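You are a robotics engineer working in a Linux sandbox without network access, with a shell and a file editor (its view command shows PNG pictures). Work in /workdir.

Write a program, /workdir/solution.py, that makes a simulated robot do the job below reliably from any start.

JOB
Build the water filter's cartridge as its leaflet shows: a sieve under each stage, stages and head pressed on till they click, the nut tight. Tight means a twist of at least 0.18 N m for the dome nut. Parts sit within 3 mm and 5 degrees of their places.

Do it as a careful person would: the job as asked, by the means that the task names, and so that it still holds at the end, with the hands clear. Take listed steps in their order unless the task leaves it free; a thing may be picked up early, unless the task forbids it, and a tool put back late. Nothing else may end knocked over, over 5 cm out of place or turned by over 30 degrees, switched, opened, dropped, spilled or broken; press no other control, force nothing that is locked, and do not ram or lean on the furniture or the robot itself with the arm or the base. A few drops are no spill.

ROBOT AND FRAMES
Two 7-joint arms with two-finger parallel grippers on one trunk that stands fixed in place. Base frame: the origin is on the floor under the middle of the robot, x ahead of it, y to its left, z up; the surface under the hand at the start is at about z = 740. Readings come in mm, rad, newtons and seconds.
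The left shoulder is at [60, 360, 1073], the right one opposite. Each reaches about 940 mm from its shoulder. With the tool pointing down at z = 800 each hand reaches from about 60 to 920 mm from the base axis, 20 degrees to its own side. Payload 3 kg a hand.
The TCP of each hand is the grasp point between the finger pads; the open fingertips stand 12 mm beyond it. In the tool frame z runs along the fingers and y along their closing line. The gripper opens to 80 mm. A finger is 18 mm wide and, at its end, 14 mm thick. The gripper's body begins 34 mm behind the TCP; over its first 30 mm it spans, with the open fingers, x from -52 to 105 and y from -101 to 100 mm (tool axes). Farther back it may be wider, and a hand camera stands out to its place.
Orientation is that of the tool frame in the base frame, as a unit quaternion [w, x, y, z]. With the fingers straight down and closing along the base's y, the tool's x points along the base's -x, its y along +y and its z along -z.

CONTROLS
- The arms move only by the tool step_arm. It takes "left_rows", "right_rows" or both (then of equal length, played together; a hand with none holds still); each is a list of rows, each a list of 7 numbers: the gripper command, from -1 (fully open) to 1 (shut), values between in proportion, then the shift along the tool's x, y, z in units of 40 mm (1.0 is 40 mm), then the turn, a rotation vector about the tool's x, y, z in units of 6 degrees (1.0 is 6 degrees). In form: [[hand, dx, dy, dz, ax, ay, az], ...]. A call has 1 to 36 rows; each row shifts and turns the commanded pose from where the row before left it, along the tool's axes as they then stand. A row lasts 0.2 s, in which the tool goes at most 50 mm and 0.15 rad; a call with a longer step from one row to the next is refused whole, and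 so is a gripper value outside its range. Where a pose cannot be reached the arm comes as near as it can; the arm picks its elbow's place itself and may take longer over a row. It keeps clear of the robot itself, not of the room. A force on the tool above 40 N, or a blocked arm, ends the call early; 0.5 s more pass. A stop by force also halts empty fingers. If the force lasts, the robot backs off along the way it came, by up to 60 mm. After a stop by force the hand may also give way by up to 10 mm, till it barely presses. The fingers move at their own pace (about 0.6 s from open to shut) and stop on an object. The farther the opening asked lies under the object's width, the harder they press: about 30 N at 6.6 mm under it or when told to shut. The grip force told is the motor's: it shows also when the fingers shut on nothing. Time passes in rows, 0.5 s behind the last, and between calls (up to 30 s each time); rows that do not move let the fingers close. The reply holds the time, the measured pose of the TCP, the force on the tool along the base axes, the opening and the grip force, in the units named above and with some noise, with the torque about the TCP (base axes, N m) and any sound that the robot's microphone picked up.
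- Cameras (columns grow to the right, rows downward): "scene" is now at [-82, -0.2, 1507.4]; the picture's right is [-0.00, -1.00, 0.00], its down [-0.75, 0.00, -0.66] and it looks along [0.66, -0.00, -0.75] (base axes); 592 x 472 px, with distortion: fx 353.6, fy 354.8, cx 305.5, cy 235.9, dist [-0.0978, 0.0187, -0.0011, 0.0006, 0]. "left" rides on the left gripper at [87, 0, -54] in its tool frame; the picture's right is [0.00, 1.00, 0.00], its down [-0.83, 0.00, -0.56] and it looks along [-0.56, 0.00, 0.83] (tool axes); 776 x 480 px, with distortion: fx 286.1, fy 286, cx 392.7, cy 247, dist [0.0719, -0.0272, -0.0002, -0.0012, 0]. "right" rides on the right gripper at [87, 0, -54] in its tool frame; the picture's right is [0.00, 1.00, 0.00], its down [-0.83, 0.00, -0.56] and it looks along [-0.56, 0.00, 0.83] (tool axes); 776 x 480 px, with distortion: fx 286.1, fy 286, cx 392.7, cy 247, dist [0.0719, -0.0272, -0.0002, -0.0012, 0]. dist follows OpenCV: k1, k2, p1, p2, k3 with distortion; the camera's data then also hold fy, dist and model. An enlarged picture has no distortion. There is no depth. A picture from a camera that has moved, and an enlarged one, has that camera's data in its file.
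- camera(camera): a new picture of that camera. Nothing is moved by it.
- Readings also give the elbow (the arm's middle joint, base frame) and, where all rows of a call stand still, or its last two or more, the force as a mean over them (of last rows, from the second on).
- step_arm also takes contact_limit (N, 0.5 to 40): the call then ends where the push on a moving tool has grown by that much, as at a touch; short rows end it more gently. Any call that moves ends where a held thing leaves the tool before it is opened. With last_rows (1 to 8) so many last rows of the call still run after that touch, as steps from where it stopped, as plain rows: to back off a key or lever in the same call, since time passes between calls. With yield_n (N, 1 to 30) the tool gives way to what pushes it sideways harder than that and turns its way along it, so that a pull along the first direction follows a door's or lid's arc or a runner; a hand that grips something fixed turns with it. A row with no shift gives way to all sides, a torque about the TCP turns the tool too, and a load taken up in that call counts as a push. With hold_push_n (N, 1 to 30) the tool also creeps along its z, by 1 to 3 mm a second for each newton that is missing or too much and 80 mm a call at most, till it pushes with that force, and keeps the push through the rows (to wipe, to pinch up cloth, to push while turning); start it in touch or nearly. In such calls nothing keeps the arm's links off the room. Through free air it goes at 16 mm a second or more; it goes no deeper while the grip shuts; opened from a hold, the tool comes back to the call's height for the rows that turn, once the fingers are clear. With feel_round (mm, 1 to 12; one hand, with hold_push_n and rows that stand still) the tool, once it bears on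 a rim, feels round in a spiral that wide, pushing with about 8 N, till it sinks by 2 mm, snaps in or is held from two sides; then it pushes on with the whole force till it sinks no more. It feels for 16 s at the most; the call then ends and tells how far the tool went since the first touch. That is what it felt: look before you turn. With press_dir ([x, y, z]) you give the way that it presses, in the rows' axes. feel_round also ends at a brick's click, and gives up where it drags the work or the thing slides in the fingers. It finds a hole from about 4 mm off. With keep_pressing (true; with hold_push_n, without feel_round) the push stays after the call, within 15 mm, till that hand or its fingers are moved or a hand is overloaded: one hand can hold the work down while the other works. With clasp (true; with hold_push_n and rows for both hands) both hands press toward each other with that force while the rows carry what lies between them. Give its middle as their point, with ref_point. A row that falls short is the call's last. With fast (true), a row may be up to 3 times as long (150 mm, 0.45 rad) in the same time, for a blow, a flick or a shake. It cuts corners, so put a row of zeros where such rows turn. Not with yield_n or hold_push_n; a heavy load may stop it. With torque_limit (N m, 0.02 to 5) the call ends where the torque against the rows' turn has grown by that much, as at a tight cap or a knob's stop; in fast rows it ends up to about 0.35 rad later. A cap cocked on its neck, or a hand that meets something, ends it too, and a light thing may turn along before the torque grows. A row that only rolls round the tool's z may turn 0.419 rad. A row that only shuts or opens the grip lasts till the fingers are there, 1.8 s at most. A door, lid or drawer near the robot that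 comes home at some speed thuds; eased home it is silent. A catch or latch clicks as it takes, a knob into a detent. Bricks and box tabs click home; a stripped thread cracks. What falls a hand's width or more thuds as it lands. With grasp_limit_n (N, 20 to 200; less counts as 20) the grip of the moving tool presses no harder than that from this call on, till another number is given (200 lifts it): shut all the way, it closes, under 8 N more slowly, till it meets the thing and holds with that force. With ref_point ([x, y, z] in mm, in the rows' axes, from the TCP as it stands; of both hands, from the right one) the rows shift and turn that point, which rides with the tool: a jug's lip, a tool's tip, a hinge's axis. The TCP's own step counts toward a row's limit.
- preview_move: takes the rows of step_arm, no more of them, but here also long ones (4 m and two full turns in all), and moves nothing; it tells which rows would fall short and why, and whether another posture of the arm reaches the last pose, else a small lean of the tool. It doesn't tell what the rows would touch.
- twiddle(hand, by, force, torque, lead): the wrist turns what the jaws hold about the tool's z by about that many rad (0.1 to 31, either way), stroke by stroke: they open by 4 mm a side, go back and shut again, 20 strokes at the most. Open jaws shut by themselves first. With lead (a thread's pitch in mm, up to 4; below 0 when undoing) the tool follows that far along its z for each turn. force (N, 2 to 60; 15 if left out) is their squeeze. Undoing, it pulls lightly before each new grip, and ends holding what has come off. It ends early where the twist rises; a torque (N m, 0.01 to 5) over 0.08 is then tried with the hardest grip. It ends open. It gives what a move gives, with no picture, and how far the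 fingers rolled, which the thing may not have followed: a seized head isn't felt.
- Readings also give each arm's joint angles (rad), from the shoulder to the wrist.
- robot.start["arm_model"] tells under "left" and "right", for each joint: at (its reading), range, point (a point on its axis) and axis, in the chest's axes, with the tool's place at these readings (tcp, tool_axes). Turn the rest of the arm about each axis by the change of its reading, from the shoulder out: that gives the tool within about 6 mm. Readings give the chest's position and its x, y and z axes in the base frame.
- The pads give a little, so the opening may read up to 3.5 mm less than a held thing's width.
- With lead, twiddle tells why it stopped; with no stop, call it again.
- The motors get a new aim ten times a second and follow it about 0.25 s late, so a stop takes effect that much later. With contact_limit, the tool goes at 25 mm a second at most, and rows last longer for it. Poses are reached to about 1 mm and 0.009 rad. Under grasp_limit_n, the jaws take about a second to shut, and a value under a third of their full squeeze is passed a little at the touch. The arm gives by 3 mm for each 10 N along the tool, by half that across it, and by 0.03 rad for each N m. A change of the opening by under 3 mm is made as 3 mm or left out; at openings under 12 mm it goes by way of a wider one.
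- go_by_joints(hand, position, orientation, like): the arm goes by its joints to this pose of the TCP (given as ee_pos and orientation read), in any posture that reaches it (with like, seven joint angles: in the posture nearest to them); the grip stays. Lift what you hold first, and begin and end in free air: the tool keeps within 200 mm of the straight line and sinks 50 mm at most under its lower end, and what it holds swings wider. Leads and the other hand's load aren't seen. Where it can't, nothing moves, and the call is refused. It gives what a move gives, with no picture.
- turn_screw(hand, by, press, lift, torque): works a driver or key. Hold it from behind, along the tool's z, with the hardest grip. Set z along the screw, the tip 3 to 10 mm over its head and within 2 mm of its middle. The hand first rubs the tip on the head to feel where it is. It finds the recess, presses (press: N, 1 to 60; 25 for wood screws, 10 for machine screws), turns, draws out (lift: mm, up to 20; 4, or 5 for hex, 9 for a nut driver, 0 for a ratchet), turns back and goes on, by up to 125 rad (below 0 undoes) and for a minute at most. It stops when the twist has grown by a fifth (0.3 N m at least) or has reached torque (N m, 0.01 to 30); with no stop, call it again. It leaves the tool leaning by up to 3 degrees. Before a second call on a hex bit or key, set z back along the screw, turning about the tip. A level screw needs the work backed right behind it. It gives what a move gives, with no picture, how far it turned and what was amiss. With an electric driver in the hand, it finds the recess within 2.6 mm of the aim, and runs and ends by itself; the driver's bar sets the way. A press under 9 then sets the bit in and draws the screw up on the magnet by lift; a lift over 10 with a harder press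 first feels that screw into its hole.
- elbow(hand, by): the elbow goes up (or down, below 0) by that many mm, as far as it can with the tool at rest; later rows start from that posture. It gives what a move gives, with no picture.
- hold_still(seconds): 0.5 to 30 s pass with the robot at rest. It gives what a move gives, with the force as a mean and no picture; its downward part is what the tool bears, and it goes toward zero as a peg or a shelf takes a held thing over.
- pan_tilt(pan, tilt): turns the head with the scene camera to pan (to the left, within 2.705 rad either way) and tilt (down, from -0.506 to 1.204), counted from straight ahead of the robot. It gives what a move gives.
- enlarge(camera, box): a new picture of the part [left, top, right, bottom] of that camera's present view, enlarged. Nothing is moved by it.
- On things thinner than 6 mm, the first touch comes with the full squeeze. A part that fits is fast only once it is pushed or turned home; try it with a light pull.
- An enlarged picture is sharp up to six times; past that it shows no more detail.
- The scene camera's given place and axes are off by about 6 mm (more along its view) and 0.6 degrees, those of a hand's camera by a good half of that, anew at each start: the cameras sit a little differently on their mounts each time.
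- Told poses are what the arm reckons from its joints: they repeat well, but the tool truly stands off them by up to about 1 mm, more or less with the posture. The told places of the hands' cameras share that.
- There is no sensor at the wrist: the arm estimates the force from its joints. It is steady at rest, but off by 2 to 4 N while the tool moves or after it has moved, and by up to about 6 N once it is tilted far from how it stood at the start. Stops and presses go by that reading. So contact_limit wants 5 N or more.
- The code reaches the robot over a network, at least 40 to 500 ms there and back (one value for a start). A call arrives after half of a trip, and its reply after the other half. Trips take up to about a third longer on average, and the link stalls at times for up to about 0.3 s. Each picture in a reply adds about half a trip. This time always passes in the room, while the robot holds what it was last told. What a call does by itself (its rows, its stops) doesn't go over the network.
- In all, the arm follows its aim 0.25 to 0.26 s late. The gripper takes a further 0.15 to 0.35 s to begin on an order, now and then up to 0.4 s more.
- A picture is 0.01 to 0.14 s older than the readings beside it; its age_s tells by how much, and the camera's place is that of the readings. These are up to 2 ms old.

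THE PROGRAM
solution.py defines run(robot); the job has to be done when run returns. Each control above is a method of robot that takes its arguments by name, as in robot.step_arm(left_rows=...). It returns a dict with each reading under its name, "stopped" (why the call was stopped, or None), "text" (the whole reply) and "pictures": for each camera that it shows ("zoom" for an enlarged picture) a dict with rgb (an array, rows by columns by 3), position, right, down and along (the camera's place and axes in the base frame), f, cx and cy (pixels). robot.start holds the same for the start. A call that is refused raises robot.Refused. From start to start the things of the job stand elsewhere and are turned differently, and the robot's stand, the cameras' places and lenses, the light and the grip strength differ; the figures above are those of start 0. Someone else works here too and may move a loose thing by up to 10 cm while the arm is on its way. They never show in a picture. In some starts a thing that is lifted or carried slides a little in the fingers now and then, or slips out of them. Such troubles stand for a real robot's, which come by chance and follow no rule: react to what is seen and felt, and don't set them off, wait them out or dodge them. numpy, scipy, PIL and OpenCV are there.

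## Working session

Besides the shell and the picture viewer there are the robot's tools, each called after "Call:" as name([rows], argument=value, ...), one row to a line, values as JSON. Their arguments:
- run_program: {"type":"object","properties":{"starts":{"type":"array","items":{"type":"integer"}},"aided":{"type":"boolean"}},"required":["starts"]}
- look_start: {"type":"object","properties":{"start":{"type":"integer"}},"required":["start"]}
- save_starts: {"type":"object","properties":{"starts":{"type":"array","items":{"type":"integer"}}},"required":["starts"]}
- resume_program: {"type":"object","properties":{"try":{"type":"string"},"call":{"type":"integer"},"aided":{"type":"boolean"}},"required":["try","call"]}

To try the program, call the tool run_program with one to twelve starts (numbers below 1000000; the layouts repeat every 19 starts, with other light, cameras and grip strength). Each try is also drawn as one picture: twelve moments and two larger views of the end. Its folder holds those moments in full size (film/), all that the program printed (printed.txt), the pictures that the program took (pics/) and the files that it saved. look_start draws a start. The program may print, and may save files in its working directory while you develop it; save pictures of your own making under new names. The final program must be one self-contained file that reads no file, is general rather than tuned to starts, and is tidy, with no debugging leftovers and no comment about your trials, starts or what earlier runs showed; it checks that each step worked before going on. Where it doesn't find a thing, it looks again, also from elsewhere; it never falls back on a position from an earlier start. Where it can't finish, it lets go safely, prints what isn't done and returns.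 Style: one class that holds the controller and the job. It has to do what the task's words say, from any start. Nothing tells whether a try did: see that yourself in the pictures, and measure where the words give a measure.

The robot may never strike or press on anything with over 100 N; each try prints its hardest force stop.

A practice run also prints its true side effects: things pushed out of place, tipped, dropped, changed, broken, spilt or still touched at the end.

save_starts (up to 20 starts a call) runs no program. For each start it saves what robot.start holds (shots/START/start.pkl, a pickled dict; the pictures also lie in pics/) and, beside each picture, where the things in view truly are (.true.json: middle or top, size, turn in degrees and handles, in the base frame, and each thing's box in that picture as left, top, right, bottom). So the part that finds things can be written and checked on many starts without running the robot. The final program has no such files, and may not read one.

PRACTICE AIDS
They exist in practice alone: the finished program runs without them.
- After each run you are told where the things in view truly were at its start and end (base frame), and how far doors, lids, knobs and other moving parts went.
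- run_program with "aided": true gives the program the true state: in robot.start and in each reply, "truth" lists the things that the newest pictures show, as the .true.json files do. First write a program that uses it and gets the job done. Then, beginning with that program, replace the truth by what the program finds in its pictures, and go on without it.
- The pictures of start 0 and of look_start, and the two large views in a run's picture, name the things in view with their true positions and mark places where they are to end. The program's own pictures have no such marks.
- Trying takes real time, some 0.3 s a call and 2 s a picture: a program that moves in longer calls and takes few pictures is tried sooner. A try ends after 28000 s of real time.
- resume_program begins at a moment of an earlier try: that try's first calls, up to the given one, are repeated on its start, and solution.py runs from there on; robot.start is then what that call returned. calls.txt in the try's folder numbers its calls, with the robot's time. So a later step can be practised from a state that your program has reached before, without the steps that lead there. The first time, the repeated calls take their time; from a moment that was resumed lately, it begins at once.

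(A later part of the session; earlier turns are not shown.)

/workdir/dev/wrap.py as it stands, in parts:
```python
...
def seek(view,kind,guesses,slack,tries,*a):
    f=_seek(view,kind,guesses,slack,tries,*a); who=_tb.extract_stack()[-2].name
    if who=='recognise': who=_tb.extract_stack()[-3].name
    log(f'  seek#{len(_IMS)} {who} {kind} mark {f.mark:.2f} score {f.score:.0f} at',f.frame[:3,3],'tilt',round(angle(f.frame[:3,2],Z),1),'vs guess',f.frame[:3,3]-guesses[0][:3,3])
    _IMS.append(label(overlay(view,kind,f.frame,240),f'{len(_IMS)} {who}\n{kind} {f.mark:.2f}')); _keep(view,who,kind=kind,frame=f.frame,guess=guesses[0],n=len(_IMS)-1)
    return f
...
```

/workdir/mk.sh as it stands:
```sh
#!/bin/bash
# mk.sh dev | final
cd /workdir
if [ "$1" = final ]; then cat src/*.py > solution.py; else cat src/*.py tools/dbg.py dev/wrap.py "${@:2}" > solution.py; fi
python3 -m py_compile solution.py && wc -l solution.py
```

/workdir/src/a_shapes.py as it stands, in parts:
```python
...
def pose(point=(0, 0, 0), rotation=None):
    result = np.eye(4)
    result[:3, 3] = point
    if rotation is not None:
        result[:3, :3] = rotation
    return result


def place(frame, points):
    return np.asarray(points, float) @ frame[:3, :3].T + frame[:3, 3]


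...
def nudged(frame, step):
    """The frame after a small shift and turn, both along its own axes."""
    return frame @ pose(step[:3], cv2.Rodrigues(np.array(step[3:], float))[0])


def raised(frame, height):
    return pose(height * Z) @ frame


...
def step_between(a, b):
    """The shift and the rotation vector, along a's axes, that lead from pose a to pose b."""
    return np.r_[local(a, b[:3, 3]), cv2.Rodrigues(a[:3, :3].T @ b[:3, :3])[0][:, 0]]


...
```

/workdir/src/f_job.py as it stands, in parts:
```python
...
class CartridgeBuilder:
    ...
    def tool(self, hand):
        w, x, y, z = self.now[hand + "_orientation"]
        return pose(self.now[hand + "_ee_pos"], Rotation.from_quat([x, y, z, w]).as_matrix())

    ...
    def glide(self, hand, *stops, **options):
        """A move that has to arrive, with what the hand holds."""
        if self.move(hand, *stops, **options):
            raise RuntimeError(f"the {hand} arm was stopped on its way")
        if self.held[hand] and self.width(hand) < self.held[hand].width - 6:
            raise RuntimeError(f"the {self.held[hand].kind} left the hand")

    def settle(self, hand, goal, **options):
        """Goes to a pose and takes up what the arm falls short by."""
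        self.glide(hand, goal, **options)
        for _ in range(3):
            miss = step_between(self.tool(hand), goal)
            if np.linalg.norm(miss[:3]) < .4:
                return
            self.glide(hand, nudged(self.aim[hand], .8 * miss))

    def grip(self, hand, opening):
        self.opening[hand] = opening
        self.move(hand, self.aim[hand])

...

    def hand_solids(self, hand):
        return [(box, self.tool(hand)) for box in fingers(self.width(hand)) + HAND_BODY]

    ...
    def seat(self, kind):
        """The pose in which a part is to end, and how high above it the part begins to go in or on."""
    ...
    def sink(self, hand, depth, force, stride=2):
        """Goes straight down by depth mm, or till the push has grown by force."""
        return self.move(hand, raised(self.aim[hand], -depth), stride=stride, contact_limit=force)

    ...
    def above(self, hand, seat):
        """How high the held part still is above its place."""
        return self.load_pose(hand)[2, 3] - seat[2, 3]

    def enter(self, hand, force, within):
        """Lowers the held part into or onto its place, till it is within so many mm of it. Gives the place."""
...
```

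```bash
cd /workdir && sed -n 360,700p src/f_job.py; cat tools/dbg.py dev/env.py
```

```text
        free = np.minimum(clearance(self.things([part]), points[:, None] + 15 * Z), 110)
        merit = free - .1 * np.linalg.norm(points - part.frame[:3, 3], axis=1)
        return [points[i] for i in np.argsort(-merit) if level[i] and free[i] > 55][:3]

    def set_downs(self, hand, kind, in_hand, opening, spots, tilt):
        """Ways to set a held part down with so much tilt left: the tool's poses over the place, at the
        place, and drawn back."""
        toward = -np.sign(heading_of(in_hand[[2, 0], 2] * (-1, 1)) or 1)
        model, (points, keep) = shape(kind), hand_points(round(opening))
        for spot in spots:
            for rotation in self.headings(hand, spot, in_hand)[::3]:
                tool = pose(spot, rotation @ in_hand[:3, :3].T @ turn(Y, toward * tilt))
                part_low = place(tool @ in_hand, model.hull)[:, 2].min()
                lift = spot[2] + max(-part_low, np.max(keep + .5 - place(tool, points)[:, 2]))
                if part_low + lift - spot[2] < 8:
                    tool = raised(tool, lift)
                    yield [raised(tool, 40), tool, backed(tool, 45)]

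    def plan(self, part, hands=HANDS, tried=()):
        """The hand and the grip for a part: one that takes it onto the cartridge or, failing that, one
        that stands it up within reach of both hands."""
        frame, tower, spots = squared(part.kind, part.frame), self.tower[0].frame[:3, 3], self.spots(part)
        options = []
        for grip in grips_on(part.kind, frame):
            tool = tool_on(frame, grip, self.floor)
            for hand in hands if tool is not None else ():
                shoulder = self.arms[hand].points[0]
                twist = abs(wrapped(heading_of(grip.y) - 90 - self.bearing(hand, frame[:3, 3])))
                far = sum(np.linalg.norm(point - shoulder) for point in (frame[:3, 3], tower))
                cost = grip.slope / 2 + abs(grip.lean) + twist / 8 + far / 10 + 40 * abs(grip.y[2])
                cost += 60 * sum(hand == old.hand and angle(grip.y, old.grip.y) < 40 for old in tried)
                options.append(Record(hand=hand, grip=grip, tool=tool, cost=cost, in_hand=np.linalg.inv(tool) @ frame))
        options.sort(key=lambda option: option.cost)

        @lru_cache(None)
        def can_pick(i, spare):
            option = options[i]
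            stops = [backed(option.tool, 60), option.tool]
            return self.works(option.hand, stops, option.grip.opening, touched=[part], spare=spare)

        placeable = {}

        def can_place(option, tilt):
            hand, grip = option.hand, option.grip
            key = hand, grip.width, grip.lean, tilt
            if key not in placeable:
                ways = (self.fittings(hand, part.kind, option.in_hand) if tilt is None else
                        self.set_downs(hand, part.kind, option.in_hand, grip.width + 10, spots, tilt))
                touched = [part] + self.tower * (tilt is None)
                placeable[key] = any(self.works(hand, way, grip.width + 6, touched=touched) for way in ways)
            return placeable[key]

        for tilts, spares in (([None], (10, 4, 0)), (range(0, 41, 10), (4,)), (range(0, 131, 10), (0, -4))):
            for spare, tilt in ((spare, tilt) for spare in spares for tilt in tilts):
                for i, option in enumerate(options):
                    if (tilt is not None or option.grip.final) and can_pick(i, spare) and can_place(option, tilt):
                        option.tilt, option.spare, option.spots = tilt, spare, spots
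                        return option
        raise RuntimeError(f"no hand can take the {part.kind}")

    # ------------------------------------------------------------ handling

    def pick(self, part, tried):
        """Takes a loose part and lifts it. Gives the plan that it was taken by."""
        hands = HANDS
        for _ in range(4):
            plan = self.plan(part, hands, tried)
            hand, grip, planned = plan.hand, plan.grip, squared(part.kind, part.frame)
            how = dict(touched=[part], spare=min(plan.spare, 0))
            self.park(OTHER[hand])
            self.travel(hand, [[backed(plan.tool, 60), plan.tool]], grip.opening, **how)
            self.inspect(hand, part)
            frame = alike(part.kind, part.frame, planned)
            tool = tool_on(frame, grip, self.floor)
            shift = np.linalg.norm(frame[:3, 3] - planned[:3, 3])
            if (shift < 8 and unlike(part.kind, frame, planned) < 10 and tool is not None
                    and self.works(hand, [backed(tool, 30), tool], grip.opening, self.joints(hand), **how)):
                break
        else:
            raise RuntimeError(f"the {part.kind} does not lie still")
        tried.append(plan)
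        self.glide(hand, backed(tool, 35))
        self.settle(hand, tool, stride=5, contact_limit=9)
        self.grip(hand, grip.width - 3 if part.kind == "seal" else 0)
        if not grip.width - 5 < self.width(hand) < grip.width + 3:
            raise RuntimeError(f"the fingers did not close on the {part.kind}")
        self.loose.remove(part)
        in_hand = np.linalg.inv(self.tool(hand)) @ frame
        self.held[hand] = Record(kind=part.kind, frame=in_hand, width=self.width(hand))
        self.glide(hand, raised(self.aim[hand], 8), raised(self.aim[hand], 55), stride=12)
        return plan

    def set_down(self, hand):
        """Stands the held part on a free place, as upright as the hand allows."""
        part = self.held[hand]
        opening = min(part.width + 14, 80)
        spots = self.spots(Record(frame=self.tool(hand)))
        ways = (way for tilt in range(0, 181, 10)
                for way in self.set_downs(hand, part.kind, part.frame, opening - 4, spots, tilt))
        _, place_at, _ = self.travel(hand, ways, opening - 4)
        self.move(hand, place_at, stride=5, contact_limit=7)
        part.frame = self.tool(hand) @ part.frame
        self.let_go(hand, opening)
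        self.glide(hand, backed(self.aim[hand], 60), stride=15)
        part.frame = pose(part.frame[:3, 3], swing(part.frame[:3, 2], Z) @ part.frame[:3, :3])
        self.loose.append(part)
        self.inspect(hand, part)

    def load_pose(self, hand):
        return self.tool(hand) @ self.held[hand].frame

    def sink(self, hand, depth, force, stride=2):
        """Goes straight down by depth mm, or till the push has grown by force."""
        return self.move(hand, raised(self.aim[hand], -depth), stride=stride, contact_limit=force)

    def line_up(self, hand):
        """Brings the held part upright and just over the mouth of its place. Gives the place."""
        part = self.held[hand]
        self.travel(hand, self.fittings(hand, part.kind, part.frame), touched=self.tower)
        self.see_load(hand)
        if angle(self.load_pose(hand)[:3, 2], Z) > 6:
            self.travel(hand, self.fittings(hand, part.kind, part.frame), touched=self.tower)
            self.see_load(hand)
        if part.kind == "nut":
            self.hold_head(OTHER[hand])
        self.see_tower(hand)
        (seat, depth), now = self.seat(part.kind), self.load_pose(hand)
        goal = pose(seat[:3, 3] + (depth + 2.5) * Z, swing(now[:3, 2], Z) @ now[:3, :3]) @ np.linalg.inv(part.frame)
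        self.glide(hand, raised(goal, 12), stride=15)
        self.settle(hand, goal, stride=3, contact_limit=7)
        return seat

    def above(self, hand, seat):
        """How high the held part still is above its place."""
        return self.load_pose(hand)[2, 3] - seat[2, 3]

    def enter(self, hand, force, within):
        """Lowers the held part into or onto its place, till it is within so many mm of it. Gives the place."""
        for _ in range(3):
            seat = self.line_up(hand)
            if self.sink(hand, max(self.above(hand, seat) - within, 0) + 6 * (within < 20), force) is not None:
                if self.above(hand, seat) < within + 4:
                    return seat
            self.glide(hand, raised(self.aim[hand], self.seat(self.held[hand].kind)[1] + 20 - self.above(hand, seat)), stride=10)
        raise RuntimeError(f"the {self.held[hand].kind} does not go in")

    def check_seated(self, hand, kind, seat):
        """Looks whether the part that was let go of sits in its place, and adds it to the cartridge."""
        model = shape(kind)
        view = self.look(hand, place(seat, model.middle), model.reach + 12, self.tower)
        view.blockers += [(part.kind, part.frame) for part in self.tower[-1:]]
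        found = seek(view, kind, [seat, seat], 6, 1)
        frame = levelled(view, found, seat)
        miss = frame[:3, 3] - seat[:3, 3]
        if found.mark < .3 or np.hypot(*miss[:2]) > 2.8 or abs(miss[2]) > 2.8 or angle(frame[:3, 2], Z) > 4.5:
            raise RuntimeError(f"the {kind} does not sit in its place")
        self.tower.append(Record(kind=kind, frame=seat))

    def lay_in(self, hand):
        """Lays a sieve into the top socket, or the dome over the stud."""
        part = self.held[hand]
        seat = self.enter(hand, 7, 0)
        self.let_go(hand, 18 if part.kind == "sieve" else 78)
        self.glide(hand, raised(self.aim[hand], 55), stride=12)
        self.check_seated(hand, part.kind, seat)

    def press_on(self, hand):
        """Presses a stage or the head into the top socket till it clicks."""
        part, clicks = self.held[hand], self.clicks
        seat = self.enter(hand, 9, 2)
        for force in (26, 32, 36):
            if self.clicks == clicks:
                start = self.aim[hand]
                self.sink(hand, 30, force, 1.5)
                self.move(hand, start, stride=4)
        if self.clicks == clicks:
            raise RuntimeError(f"the {part.kind} did not click")
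        self.tower.append(Record(kind=part.kind, frame=seat))
        self.let_go(hand, min(part.width + 24, 80))
        self.glide(hand, raised(self.aim[hand], 60), stride=15)

    def slip_on_seal(self, hand):
        """Pushes the seal part way down the stud, and the rest of the way with the fingertips."""
        seat = self.enter(hand, 14, 50)
        self.grip(hand, 0)
        self.sink(hand, self.above(hand, seat) - 22, 22, 3)
        self.let_go(hand, 60)
        self.glide(hand, raised(self.aim[hand], 70), stride=15)
        corner, bearing = pose([-7, 0, -10]), self.bearing(hand, seat[:3, 3])
        pushes = (pose(seat[:3, 3] + 7 * Z, turn(Z, bearing + offset) @ turn(Y, -50) @ DOWN) @ corner
                  for offset in sorted(range(-120, 121, 20), key=abs))
        start, _ = self.travel(hand, ([raised(push, 70), raised(push, 3)] for push in pushes), 18, touched=self.tower)
        self.settle(hand, start)
        self.sink(hand, 85, 20, 3)
        self.glide(hand, raised(self.aim[hand], 35), stride=10)
        try:
            self.check_seated(hand, "seal", seat)
        finally:
            self.glide(hand, start)

    def hold_head(self, hand):
        """Takes the head's cap from the side, so that it cannot turn with the nut."""
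        if self.opening[hand] == 0:
            return
        cap = next(part for part in self.tower if part.kind == "head").frame[:3, 3] + 17 * Z
        bearing = self.bearing(hand, cap)
        holds = (pose(cap, turn(Z, bearing + self.arms[hand].side * offset) @ turn(Y, lean) @ DOWN)
                 for lean in (-88, -75) for offset in (-30, -45, -15, -60, 0, -75, 15, 30))
        _, hold = self.travel(hand, ([backed(hold, 75), hold] for hold in holds), 80, touched=self.tower)
        self.see_tower(hand)
        hold[:3, 3] = next(part for part in self.tower if part.kind == "head").frame[:3, 3] + 17 * Z
        self.glide(hand, backed(hold, 50))
        self.settle(hand, hold, stride=5, contact_limit=9)
        self.grip(hand, 0)
        if not 52 < self.width(hand) < 61:
            raise RuntimeError("the fingers did not close on the head")

    def twist(self, hand):
        """The torque that the hand puts on the nut, as both arms feel it."""
        return (self.now[hand + "_moment"][2] - self.now[OTHER[hand] + "_moment"][2]) / 2

    def screw_on(self, hand):
        """Runs the nut down the stud by half turns and tightens it."""
        seat = self.line_up(hand)
        self.sink(hand, 5.5, 6, 1)
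        first, axis = self.aim[hand], self.load_pose(hand)[:3, 3]
        nut = Record(kind="nut", frame=self.load_pose(hand))
        self.held[hand] = None

        def turned(tool, degrees):
            """The tool after turning the nut by so much."""
            return pose(axis - PITCH * degrees / 360 * Z, turn(Z, -degrees)) @ pose(-axis) @ tool

        done, gently = 0, False
        for _ in range(70):
            step = min(6 if gently else 180, 180 - done)
            stopped = self.move(hand, *(turned(self.aim[hand], a) for a in np.linspace(0, step, step // 15 + 2)[1:]),
                                bend=.3, torque_limit=.35)
            done = round(wrapped(heading_of(first[:3, 1]) - heading_of(self.tool(hand)[:3, 1]) - 90) + 90)
            twist = self.twist(hand)
            gently = nut.frame[2, 3] - seat[2, 3] < 2.5 and (stopped or gently or twist > .12)
            if twist < TIGHT and done < 177:
                continue
            self.grip(hand, 52)
            tight = twist > TIGHT and twist - self.twist(hand) > .22
            self.see_nut(hand, nut, seat)
            if tight and nut.frame[2, 3] - seat[2, 3] < 1.5:
                self.tower.append(nut)
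                return
            axis = nut.frame[:3, 3]
            first = pose(axis + 13.5 * Z, first[:3, :3])
            self.glide(hand, pose(first[:3, 3], self.aim[hand][:3, :3]))
            self.glide(hand, first @ pose(rotation=turn(Z, done / 2)), first, bend=.3)
            self.grip(hand, 0)
            done = 0
        raise RuntimeError("the nut does not get tight")

    def see_nut(self, hand, nut, seat):
        """Measures how far down the stud the nut is."""
        tool = self.tool(hand)
        view = self.look(hand, place(nut.frame, 10 * Z), 32, self.tower)
        foot = np.r_[seat[:2, 3], nut.frame[2, 3]]
        guesses = [pose(foot, turn(Z, heading_of(tool[:3, 0]) + lag)) for lag in (0, 20, 40, -20)]
        found = seek(view, "nut", guesses, 4, 4)
        nut.frame = pose(foot, found.frame[:3, :3])
        eye, seen = view.frame[:3, 3], levelled(view, found, pose(rotation=swing(found.frame[:3, 2], Z)) @ found.frame)[:3, 3]
        if found.mark < .3 or np.hypot(*(seen - foot)[:2]) > 5:
            raise RuntimeError("the nut is not on the stud")
        nut.frame[2, 3] = eye[2] + (seen[2] - eye[2]) * np.hypot(*(foot - eye)[:2]) / np.hypot(*(seen - eye)[:2])

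    # ------------------------------------------------------------ the whole job

    def clear_hands(self):
        """Sets down what the hands still hold, and takes them away from the work."""
        for hand in sorted(HANDS, key=lambda hand: abs(self.tool(hand)[2, 2]), reverse=True):
            part = self.held[hand]
            if part and self.width(hand) > part.width - 6:
                self.move(hand, raised(self.aim[hand], 20), stride=10)
                self.set_down(hand)
            elif np.linalg.norm(step_between(self.tool(hand), self.rest[hand].tool)[:3]) > 5:
                self.let_go(hand, min(self.width(hand) + 20, 80))
                self.move(hand, backed(self.aim[hand], 60), stride=12)
            self.park(hand)

    def add(self, kind):
        """Puts the next part on the cartridge."""
        tried = []
        for _ in range(10):
            try:
                if not any(part.kind == kind for part in self.loose):
                    self.survey([kind])
                parts = [part for part in self.loose if part.kind == kind]
                if not parts:
                    raise RuntimeError(f"the {kind} is not in sight")
                plan = self.pick(min(parts, key=lambda part: self.room_at_tower(part)), tried)
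                if plan.tilt is not None:
                    tried.clear()
                    self.set_down(plan.hand)
                    self.park(plan.hand)
                    continue
                fit_on = {"sieve": self.lay_in, "dome": self.lay_in, "seal": self.slip_on_seal, "nut": self.screw_on}
                fit_on.get(kind, self.press_on)(plan.hand)
                return plan.hand
            except (RuntimeError, self.robot.Refused) as trouble:
                print(f"{kind}: {trouble}")
                self.clear_hands()
        raise RuntimeError(f"the {kind} could not be fitted")

    def room_at_tower(self, part):
        return np.linalg.norm((part.frame - self.tower[0].frame)[:2, 3])

    def build(self):
        far_views = self.find_cage()
        for hand in HANDS:
            self.park(hand)
        for hand in HANDS:
            self.calibrate(hand, far_views[hand])
        self.map_table(next(self.lookouts()))
        self.survey(ORDER)
        for kind in ORDER:
            hand = self.add(kind)
            if kind != "nut":
                self.park(hand)
        self.clear_hands()


def run(robot):
    CartridgeBuilder(robot).build()
def overlay(view,kind,frame,n=380,col=(0,255,0)):
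    im=np.clip(view.rgb**2-8,0,255).astype(np.uint8).copy();h,w=im.shape[:2]
    if frame is not None:
        P,T,W=outline(kind,frame,view.frame[:3,3],view.blockers)
        for (u,v),ww in zip(pixels(view,place(frame,P)),W):
            if abs(u)<5000 and abs(v)<5000: cv2.circle(im,(int(u*16),int(v*16)),int(20*ww**.5*480/n*.8),col,-1,cv2.LINE_AA,4)
    m=min(h,w)
    return cv2.resize(im[(h-m)//2:(h+m)//2,(w-m)//2:(w+m)//2],(n,n),interpolation=cv2.INTER_AREA)[::-1,::-1].copy()
def sheet(ims,cols,path):
    while len(ims)%cols: ims.append(np.zeros_like(ims[0]))
    cv2.imwrite(path,np.vstack([np.hstack(ims[i:i+cols]) for i in range(0,len(ims),cols)])[...,::-1])
def label(im,t):
    for k,l in enumerate(t.split('\n')):
        cv2.putText(im,l,(2,13+14*k),0,.42,(0,0,0),3,cv2.LINE_AA);cv2.putText(im,l,(2,13+14*k),0,.42,(255,255,0),1,cv2.LINE_AA)
    return im
import pickle,glob,time,sys,json
exec(''.join(open(f).read() for f in sorted(glob.glob('/workdir/src/*.py')))); exec(open('/workdir/tools/dbg.py').read())
np.set_printoptions(precision=2,suppress=True,linewidth=200)
STARTS=(19,21,22,23,24,29,30,32,33,36,37)
KIND={'sieve disc':'sieve','rubber seal':'seal','ceramic dome':'dome','clay bead stage':'clay stage','sand stage':'sand stage','zeolite stage':'zeolite stage','carbon stage':'carbon stage','cartridge head':'head','dome nut':'nut','mineral stone cage':'cage'}
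def load(s): return pickle.load(open(f'/workdir/runs/011_start{s}/data.pkl','rb'))
def pic(p): return dict(p,rgb=cv2.imdecode(p['rgb'],1))
def find(D,w): return [t for t in D['truth'] if w in t['name']]
def scene_of(D):
    t=find(D,'board')[0]; B=pose(t['centre'][:2]+[752],turn(Z,t['yaw']+90))
    def floor(p):
        l=local(B,p); return np.where((abs(l[...,0])<140)&(abs(l[...,1])<340),752.,740.)
    L=[(((0,-230,0),(4,230,305)),pose(l['centre'][:2]+[740],turn(Z,l['yaw']+90))@pose([-96.5,0,0],turn(Y,29))) for l in find(D,'leaflet')]
    return B,floor,L
```

Call:
run_program(starts=[25])

```text
start 25: the program ran to its end; ended at 162 s after 55 calls; force stops 0; side effects: fc sieve0 is still touched; picture: runs/012_start25/film.png
truly, at the start (base frame, mm): sieve disc middle [635.0, 87.0, 758.0], turned -92.0 degrees; sieve disc middle [634.0, 172.0, 758.0], turned -92.0 degrees; sieve disc middle [507.0, 143.0, 758.0], turned 15.0 degrees; sieve disc middle [531.0, 238.0, 758.0], turned -138.0 degrees; rubber seal middle [545.0, -170.0, 762.0], turned -92.0 degrees; ceramic dome middle [760.0, -131.0, 774.0], turned -159.0 degrees; clay bead stage middle [743.0, -317.0, 775.0], turned 120.0 degrees; sand stage middle [736.0, 75.0, 775.0], turned 69.0 degrees; zeolite stage middle [645.0, -260.0, 775.0], turned -95.0 degrees; carbon stage middle [738.0, 274.0, 775.0], turned -27.0 degrees; cartridge head middle [631.0, -163.0, 793.0], turned -92.0 degrees; dome nut middle [491.0, -306.0, 762.0], turned 121.0 degrees; mineral stone cage middle [635.0, -38.0, 784.0], turned -92.0 degrees; filter cartridge leaflet middle [900.0, -274.0, 873.0], turned -92.0 degrees; filter parts board middle [635.0, -38.0, 750.0], turned -92.0 degrees
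truly, at the end (base frame, mm): sieve disc middle [635.0, 87.0, 758.0], turned -94.0 degrees; sieve disc middle [634.0, 172.0, 758.0], turned -92.0 degrees; sieve disc middle [507.0, 143.0, 758.0], turned 15.0 degrees; sieve disc middle [531.0, 238.0, 758.0], turned -138.0 degrees; rubber seal middle [545.0, -170.0, 762.0], turned -92.0 degrees; ceramic dome middle [760.0, -131.0, 774.0], turned -159.0 degrees; clay bead stage middle [743.0, -317.0, 775.0], turned 120.0 degrees; sand stage middle [736.0, 75.0, 775.0], turned 69.0 degrees; zeolite stage middle [645.0, -260.0, 775.0], turned -95.0 degrees; carbon stage middle [738.0, 274.0, 775.0], turned -27.0 degrees; cartridge head middle [631.0, -163.0, 793.0], turned -92.0 degrees; dome nut middle [491.0, -306.0, 762.0], turned 121.0 degrees; mineral stone cage middle [635.0, -38.0, 784.0], turned -92.0 degrees; filter parts board middle [635.0, -38.0, 750.0], turned -92.0 degrees; syrup stand leaflet middle [918.0, 176.0, 873.0], turned -92.0 degrees; filter cartridge leaflet middle [900.0, -274.0, 873.0], turned -92.0 degrees
    ~~~~^^^^^^^
  File "solution.py", line 1461, in run
    CartridgeBuilder(robot).build()
    ~~~~~~~~~~~~~~~~~~~~~~~~~~~~~^^
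  File "solution.py", line 1454, in build
    hand = self.add(kind)
  File "solution.py", line 1506, in g
    try: r=f(self,*a,**k)
           ~^^^^^^^^^^^^^
  File "solution.py", line 1428, in add
    plan = self.pick(min(parts, key=lambda part: self.room_at_tower(part)), tried)
  File "solution.py", line 1506, in g
    try: r=f(self,*a,**k)
           ~^^^^^^^^^^^^^
  File "solution.py", line 1220, in pick
    self.loose.remove(part)
    ~~~~~~~~~~~~~~~~~^^^^^^
ValueError: The truth value of an array with more than one element is ambiguous. Use a.any() or a.all()
```

```bash
cd /workdir && cut -c1-210 runs/012_start25/log.txt | head -120
```

```text
[2s c1]     step l 4  [ 599.6  210.  1149.5] F [-0.1 -0.2  2.6] Mz 0.15 -0.09 w 80.0  
[3s c2]     step r 4  [ 599.7 -270.3 1150.7] F [ 0.3 -0.2  0.8] Mz 0.09 -0.08 w 80.0  
[3s c4]  board (np.float64(142.24879455566406), np.float64(340.9921569824219), 0) [635.  -37.5] -2.4 [(array([826.5, 184.8]), -2.4), (array([ 807.6, -274.8]), -2.4)]
[3s c5]   seek#0 <genexpr> cage mark 0.78 score 9860 at [637.2 -38.4 752.5] tilt 0.0 vs guess [1.6 0.3 0.5]
[11s c8]     step l 8  [ 399.4  450.7 1098.9] F [ 1.  -2.8  0.3] Mz 0.22 -0.12 w 80.0  
[13s c9]     step r 7  [ 399.5 -449.4 1098.8] F [ 0.5 -0.5  1.4] Mz 0.08 -0.06 w 80.0  
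[13s c9] calibrate left
[17s c10]     step l 15  [708.3 -78.6 942.9] F [0.1 0.4 1.3] Mz 0.05 -0.14 w 80.0  
[20s c12]     step l 9  [636.8 -37.7 912.6] F [ 0.7 -1.5 -0.2] Mz 0.2 -0.08 w 80.0  
[23s c14]     step l 9  [698.4 -92.6 942.7] F [-0.3 -0.4  0.7] Mz 0.1 -0.05 w 80.0  
[23s c15] mount [-2.7 -0.5 -5.3] [-0.26, 0.03, -0.29] [635.6 -37.  752. ] 0.78
[28s c16]     step l 15  [ 399.9  449.  1099.6] F [ 0.  -0.2  1.4] Mz 0.1 -0.05 w 80.0  
[31s c17]     go_by_joints None
[31s c17] calibrate right
[34s c18]     step r 13  [702.3  11.2 942. ] F [0.4 0.  1.8] Mz -0.04 -0.19 w 80.0  
[37s c20]     step r 9  [635.6 -37.  911.9] F [ 0.6 -0.1  0.2] Mz 0.02 -0.15 w 80.0  
[40s c22]     step r 9  [711.3  -5.2 940.7] F [ 1.4 -1.2  0.5] Mz 0.02 -0.07 w 80.0  
[40s c23] mount [ 1.5  2.  -0.6] [0.47, -0.14, -0.06] [635.3 -37.8 752. ] 0.81
[44s c24]     step r 13  [ 399.7 -450.3 1099.2] F [0.7 0.  0. ] Mz 0.05 -0.08 w 80.0  
[46s c25]     go_by_joints None
[48s c26]     step l 8  [ 600.   202.  1150.1] F [0.5 0.8 2.8] Mz 0.15 -0.1 w 80.0  
[51s c27]     step r 6  [ 598.5 -277.6 1149.7] F [1.8 0.6 1.6] Mz 0.14 -0.11 w 80.0  
[51s c29]  board (np.float64(140.6474609375), np.float64(340.45166015625), 0) [634.5 -38.4] -2.2 [(array([818.8, 184.7]), -2.2), (array([ 800.2, -274.9]), -2.2)]
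[51s c29] survey
[54s c30]     step l 1  [ 599.9  202.  1149.6] F [ 1.3 -1.2  1.7] Mz 0.14 -0.13 w 80.0  
[55s c31]     step r 1  [ 598.6 -276.6 1148.7] F [ 1.9 -0.1  1.5] Mz 0.14 -0.17 w 80.0  
[55s c34]   seek#9 <genexpr> clay stage mark 0.19 score 65 at [ 631.7 -163.1  760.1] tilt 11.2 vs guess [5.7 6.2 8.1]
[55s c34]   seek#10 <genexpr> sand stage mark 0.21 score 91 at [ 634.5 -157.3  753.6] tilt 23.4 vs guess [ 8.5 12.   1.6]
[55s c34]   seek#11 <genexpr> zeolite stage mark 0.21 score 91 at [ 634.5 -157.3  753.6] tilt 23.4 vs guess [ 8.5 12.   1.6]
[55s c34]   seek#12 <genexpr> carbon stage mark 0.23 score 680 at [ 626.9 -172.4  805.4] tilt 166.4 vs guess [ 1.  -3.  53.4]
[55s c34]   seek#13 <genexpr> head mark 0.82 score 4594 at [ 630.6 -162.6  751.1] tilt 0.2 vs guess [ 8.3 11.  -0.9]
[55s c35]   seek#14 <genexpr> clay stage mark 0.55 score 4381 at [738.7 278.4 748.7] tilt 0.1 vs guess [-10.5 -32.4  -2.7]
[55s c35]   seek#15 <genexpr> sand stage mark 0.55 score 4222 at [738.7 278.4 748.7] tilt 0.1 vs guess [-10.5 -32.4  -2.7]
[55s c35]   seek#16 <genexpr> zeolite stage mark 0.55 score 4232 at [738.7 278.4 748.7] tilt 0.1 vs guess [-10.5 -32.4  -2.7]
[55s c35]   seek#17 <genexpr> carbon stage mark 0.69 score 7350 at [738.7 278.4 748.7] tilt 0.1 vs guess [-10.5 -32.4  -2.7]
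[55s c36]   seek#18 <genexpr> clay stage mark 0.70 score 7055 at [ 745.3 -318.1  749.8] tilt 0.1 vs guess [ 1.3 -9.2 -2.2]
[55s c36]   seek#19 <genexpr> sand stage mark 0.50 score 2868 at [ 745.2 -318.1  749.9] tilt 0.2 vs guess [ 1.2 -9.1 -2.1]
[55s c36]   seek#20 <genexpr> zeolite stage mark 0.50 score 2863 at [ 745.2 -318.1  749.9] tilt 0.2 vs guess [ 1.2 -9.1 -2.1]
[55s c37]   seek#21 <genexpr> sand stage mark 0.80 score 9638 at [736.   76.  751.1] tilt 0.0 vs guess [-17.8 -32.5  -0.9]
[55s c37]   seek#22 <genexpr> zeolite stage mark 0.57 score 3737 at [736.   75.9 751.2] tilt 0.0 vs guess [-17.8 -32.5  -0.8]
[55s c38]   seek#23 <genexpr> zeolite stage mark 0.74 score 8090 at [ 645.9 -258.1  752.7] tilt 0.1 vs guess [ 0.3 -8.2  0.7]
[55s c39]   seek#24 <genexpr> seal mark 0.80 score 1857 at [ 545.  -169.7  759.7] tilt 0.8 vs guess [-0.1 -1.1  7.7]
[55s c40]   seek#25 <genexpr> dome mark 0.46 score 1032 at [507.7 244.  782.1] tilt 93.6 vs guess [-22.4   7.4  30.1]
[55s c40]   seek#26 <genexpr> sieve mark 0.86 score 2478 at [530.6 238.9 752.5] tilt 0.4 vs guess [0.6 0.9 0.5]
[55s c41]   seek#27 <genexpr> dome mark 0.07 score 48 at [485.7 136.2 766.1] tilt 99.3 vs guess [-22.4 -10.   14.1]
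[55s c41]   seek#28 <genexpr> sieve mark 0.81 score 2183 at [506.9 143.4 750.9] tilt 4.7 vs guess [-0.2 -1.  -1.1]
[55s c42]   seek#29 <genexpr> dome mark 0.09 score 21 at [640.3 195.7 765.3] tilt 91.4 vs guess [12.5 22.6 13.3]
[55s c42]   seek#30 <genexpr> sieve mark 0.81 score 2273 at [633.9 173.  749.7] tilt 0.4 vs guess [ 2.8  0.8 -2.3]
[55s c43]   seek#31 <genexpr> dome mark 0.01 score 2 at [657.2  92.6 761.9] tilt 105.6 vs guess [26.8  0.1  9.9]
[55s c43]   seek#32 <genexpr> sieve mark 0.79 score 2150 at [636.   87.2 749. ] tilt 0.6 vs guess [ 2.4 -1.5 -3. ]
[55s c44]   seek#33 <genexpr> dome mark 0.77 score 2881 at [ 759.9 -130.7  751. ] tilt 0.1 vs guess [ 7.5  2.6 -1. ]
[55s c45]   seek#34 <genexpr> nut mark 0.78 score 1396 at [ 491.  -305.6  754.1] tilt 0.1 vs guess [0.6 1.7 2.1]
[147s c46]     step l 8  [ 398.5  450.  1099.9] F [1.9 0.4 1.2] Mz 0.19 -0.28 w 80.0  
[149s c47]     step r 6  [ 400.4 -450.4 1099.6] F [ 0.8  0.7 -0.8] Mz 0.17 0.0 w 80.0  
[149s c47] pick sieve
[149s c47]  plan sieve left spin 300 lean 0 slope 1 heading -60 tilt None spare 4 0.1s
[153s c48]     step l 12  [633.8  87.  825.8] F [-0.2  0.6  0. ] Mz 0.16 -0.09 w 31.7  
[153s c49]   seek#35 inspect sieve mark 0.80 score 2072 at [635.7  87.7 752.1] tilt 0.2 vs guess [-0.4  0.5  3.1]
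[155s c50]     step l 1  [634.4  86.8 802.2] F [ 1.6 -1.7  1.8] Mz 0.16 -0.02 w 31.7  
[158s c51]     step l 8 {'contact_limit': 9} [634.4  86.9 767.9] F [0.  1.5 1.7] Mz 0.23 -0.01 w 31.7  
[158s c52]     step l 1  [635.4  87.  767.3] F [-0.8 -0.1  4.4] Mz 0.23 -0.02 w 31.7  
[159s c53]     step l 1  [635.4  87.  767.3] F [-0.2 -0.6  4.1] Mz 0.22 -0.01 w 31.7  
[160s c54]     step l 1  [635.9  88.1 767.5] F [-0.5  0.   6.1] Mz 0.19 -0.01 w 31.7  
[162s c55]     step l 1  [635.6  88.  767.6] F [-1.4 -1.4  9.2] Mz 0.06 -0.02 w 10.9  
[162s c55] Traceback (most recent call last):
  File "solution.py", line 1534, in run
    try: _run(robot)
         ~~~~^^^^^^^
  File "solution.py", line 1461, in run
    CartridgeBuilder(robot).build()
    ~~~~~~~~~~~~~~~~~~~~~~~~~~~~~^^
  File "solution.py", line 1454, in build
    hand = self.add(kind)
  File "solution.py", line 1506, in g
    try: r=f(self,*a,**k)
           ~^^^^^^^^^^^^^
  File "solution.py", line 1428, in add
    plan = self.pick(min(parts, key=lambda part: self.room_at_tower(part)), tried)
  File "solution.py", line 1506, in g
    try: r=f(self,*a,**k)
           ~^^^^^^^^^^^^^
  File "solution.py", line 1220, in pick
    self.loose.remove(part)
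    ~~~~~~~~~~~~~~~~~^^^^^^
ValueError: The truth value of an array with more than one element is ambiguous. Use a.any() or a.all()

[162s c55] real 278 cpu 95
```

View /workdir/runs/012_start25/sheet0.jpg

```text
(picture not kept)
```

```bash
cd /workdir && python3 - <<'EOF'
import re
p='src/f_job.py'; s=open(p).read()
def rep(a,b,n=1):
    global s
    assert s.count(a)>=1,a
    s=s.replace(a,b)
rep("self.loose.remove(part)","self.forget(part)")
rep('''    def hand_solids(self, hand):''','''    def forget(self, part):
        self.loose = [other for other in self.loose if other is not part]

    def hand_solids(self, hand):''')
rep('''        """Goes to a pose and takes up what the arm falls short by."""
        self.glide(hand, goal, **options)
        for _ in range(3):
            miss = step_between(self.tool(hand), goal)
            if np.linalg.norm(miss[:3]) < .4:
                return
            self.glide(hand, nudged(self.aim[hand], .8 * miss))
''','''        """Goes to a pose and takes up what the arm is off by sideways."""
        self.glide(hand, goal, **options)
        for _ in range(4):
            miss = (goal - self.tool(hand))[:3, 3] * (1, 1, 0)
            if np.linalg.norm(miss) < .45:
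                return
            self.glide(hand, pose(.8 * miss) @ self.aim[hand])
''')
rep("        self.settle(hand, tool, stride=5, contact_limit=9)\n        self.grip(hand, grip.width","        self.glide(hand, tool, stride=5, contact_limit=9)\n        self.grip(hand, grip.width")
rep('''            if self.sink(hand, max(self.above(hand, seat) - within, 0) + 6 * (within < 20), force) is not None:
                if self.above(hand, seat) < within + 4:
                    return seat
            self.glide(hand, raised(self.aim[hand], self.seat(self.held[hand].kind)[1] + 20 - self.above(hand, seat)), stride=10)
''','''            over = self.aim[hand]
            self.sink(hand, self.above(hand, seat) - down_to, force)
            if self.above(hand, seat) < within:
                return seat
            self.glide(hand, raised(over, 20), stride=10)
''')
rep('''def enter(self, hand, force, within):
        """Lowers the held part into or onto its place, till it is within so many mm of it. Gives the place."""''','''def enter(self, hand, force, down_to, within):
        """Lowers the held part toward a height over its place, till it meets a force there. It has to
        get within so many mm of the place. Gives the place."""''')
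rep("self.enter(hand, 7, 0)","self.enter(hand, 7, -3, 3)")
rep("self.enter(hand, 9, 2)","self.enter(hand, 9, -4, 5)")
rep("self.enter(hand, 14, 50)","self.enter(hand, 14, 46, 52)")
open(p,'w').write(s)
EOF
sed -i "s/if who=='recognise': who=_tb.extract_stack()\[-3\].name/who=[x.name for x in _tb.extract_stack() if x.name not in('recognise','seek','<genexpr>','<listcomp>','g')][-1]/" dev/wrap.py && ./mk.sh dev
```

```text
1543 solution.py
```

Call:
run_program(starts=[25,20])

```text
start 25: the program ran to its end; ended at 367 s after 164 calls; force stops 0; side effects: none; picture: runs/013_start25/film.png
truly, at the start (base frame, mm): sieve disc middle [635.0, 87.0, 758.0], turned -92.0 degrees; sieve disc middle [634.0, 172.0, 758.0], turned -92.0 degrees; sieve disc middle [507.0, 143.0, 758.0], turned 15.0 degrees; sieve disc middle [531.0, 238.0, 758.0], turned -138.0 degrees; rubber seal middle [545.0, -170.0, 762.0], turned -92.0 degrees; ceramic dome middle [760.0, -131.0, 774.0], turned -159.0 degrees; clay bead stage middle [743.0, -317.0, 775.0], turned 120.0 degrees; sand stage middle [736.0, 75.0, 775.0], turned 69.0 degrees; zeolite stage middle [645.0, -260.0, 775.0], turned -95.0 degrees; carbon stage middle [738.0, 274.0, 775.0], turned -27.0 degrees; cartridge head middle [631.0, -163.0, 793.0], turned -92.0 degrees; dome nut middle [491.0, -306.0, 762.0], turned 121.0 degrees; mineral stone cage middle [635.0, -38.0, 784.0], turned -92.0 degrees; filter cartridge leaflet middle [900.0, -274.0, 873.0], turned -92.0 degrees; filter parts board middle [635.0, -38.0, 750.0], turned -92.0 degrees
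truly, at the end (base frame, mm): sieve disc middle [405.0, -53.0, 747.0], turned -39.0 degrees; sieve disc middle [634.0, -38.0, 808.0], turned -24.0 degrees; sieve disc middle [634.0, -39.0, 844.0], turned -53.0 degrees; sieve disc middle [531.0, 238.0, 758.0], turned -138.0 degrees; rubber seal middle [545.0, -170.0, 762.0], turned -92.0 degrees; ceramic dome middle [760.0, -131.0, 774.0], turned -159.0 degrees; clay bead stage middle [634.0, -39.0, 829.0], turned 150.0 degrees; sand stage middle [634.0, -39.0, 864.0], turned 64.0 degrees; zeolite stage middle [645.0, -260.0, 775.0], turned -95.0 degrees; carbon stage middle [738.0, 274.0, 775.0], turned -27.0 degrees; cartridge head middle [631.0, -163.0, 793.0], turned -92.0 degrees; dome nut middle [491.0, -306.0, 762.0], turned 121.0 degrees
sieve: there is no clear way for the left arm
sieve: the left arm was stopped on its way
sieve: no hand can take the sieve
sieve: no hand can take the sieve
sieve: no hand can take the sieve
sieve: no hand can take the sieve
sieve: no hand can take the sieve
sieve: no hand can take the sieve
sieve: no hand can take the sieve
sieve: no hand can take the sieve
sieve: no hand can take the sieve
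sieve: no hand can take the sieve
Traceback (most recent call last):
  File "solution.py", line 1539, in run
    try: _run(robot)
         ~~~~^^^^^^^
  File "solution.py", line 1466, in run
    CartridgeBuilder(robot).build()
    ~~~~~~~~~~~~~~~~~~~~~~~~~~~~~^^
  File "solution.py", line 1459, in build
    hand = self.add(kind)
  File "solution.py", line 1511, in g
    try: r=f(self,*a,**k)
           ~^^^^^^^^^^^^^
  File "solution.py", line 1445, in add
    raise RuntimeError(f"the {kind} could not be fitted")
RuntimeError: the sieve could not be fitted

start 20: the program ran to its end; ended at 550 s after 278 calls; force stops 0; side effects: none; picture: runs/013_start20/film.png
truly, at the start (base frame, mm): sieve disc middle [669.0, 40.0, 758.0], turned -95.0 degrees; sieve disc middle [671.0, 125.0, 758.0], turned -95.0 degrees; sieve disc middle [549.0, 99.0, 758.0], turned -109.0 degrees; sieve disc middle [617.0, 197.0, 758.0], turned -169.0 degrees; rubber seal middle [567.0, -212.0, 762.0], turned -95.0 degrees; ceramic dome middle [743.0, -238.0, 774.0], turned 90.0 degrees; clay bead stage middle [668.0, -459.0, 763.0], turned -131.0 degrees; sand stage middle [785.0, -110.0, 775.0], turned -171.0 degrees; zeolite stage middle [766.0, -348.0, 775.0], turned -173.0 degrees; carbon stage middle [743.0, 196.0, 775.0], turned -59.0 degrees; cartridge head middle [652.0, -210.0, 793.0], turned -95.0 degrees; dome nut middle [747.0, -454.0, 750.0], turned 163.0 degrees; mineral stone cage middle [663.0, -85.0, 784.0], turned -95.0 degrees; filter cartridge leaflet middle [921.0, -333.0, 873.0], turned -94.0 degrees; filter parts board middle [663.0, -85.0, 750.0], turned -95.0 degrees
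truly, at the end (base frame, mm): sieve disc middle [661.0, -85.0, 914.0], turned -109.0 degrees; sieve disc middle [661.0, -84.0, 808.0], turned -131.0 degrees; sieve disc middle [661.0, -84.0, 844.0], turned -115.0 degrees; sieve disc middle [660.0, -85.0, 879.0], turned 171.0 degrees; rubber seal middle [567.0, -212.0, 762.0], turned -96.0 degrees; ceramic dome middle [743.0, -238.0, 774.0], turned 90.0 degrees; clay bead stage middle [661.0, -84.0, 829.0], turned -91.0 degrees; sand stage middle [661.0, -84.0, 864.0], turned -174.0 degrees; zeolite stage middle [661.0, -84.0, 899.0], turned -148.0 degrees; carbon stage middle [661.0, -84.0, 934.0], turned -80.0 degrees; cartridge head middle [661.0, -84.0, 988.0], turned -113.0 degrees; dome nut middle [747.0, -454.0, 750.0], turned 163.0 degrees; mineral stone cage middle [661.0, -84.0, 784.0], turned -95.0 degrees; filter parts board middle [663.0, -85.0, 750.0], turned -95.0 degrees; filter cartridge leaflet middle [921.0, -333.0, 873.0], turned -94.0 degrees
sieve: the sieve is not where it was
sieve: the left arm was stopped on its way
sieve: there is no clear way for the right arm
seal: the seal does not show in the hand
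e "solution.py", line 1511, in g
    try: r=f(self,*a,**k)
           ~^^^^^^^^^^^^^
  File "solution.py", line 1444, in add
    self.clear_hands()
    ~~~~~~~~~~~~~~~~^^
  File "solution.py", line 1511, in g
    try: r=f(self,*a,**k)
           ~^^^^^^^^^^^^^
  File "solution.py", line 1417, in clear_hands
    self.set_down(hand)
    ~~~~~~~~~~~~~^^^^^^
  File "solution.py", line 1511, in g
    try: r=f(self,*a,**k)
           ~^^^^^^^^^^^^^
  File "solution.py", line 1243, in set_down
    self.inspect(hand, part)
    ~~~~~~~~~~~~^^^^^^^^^^^^
  File "solution.py", line 1069, in inspect
    raise RuntimeError(f"the {part.kind} is not where it was")
RuntimeError: the seal is not where it was
```

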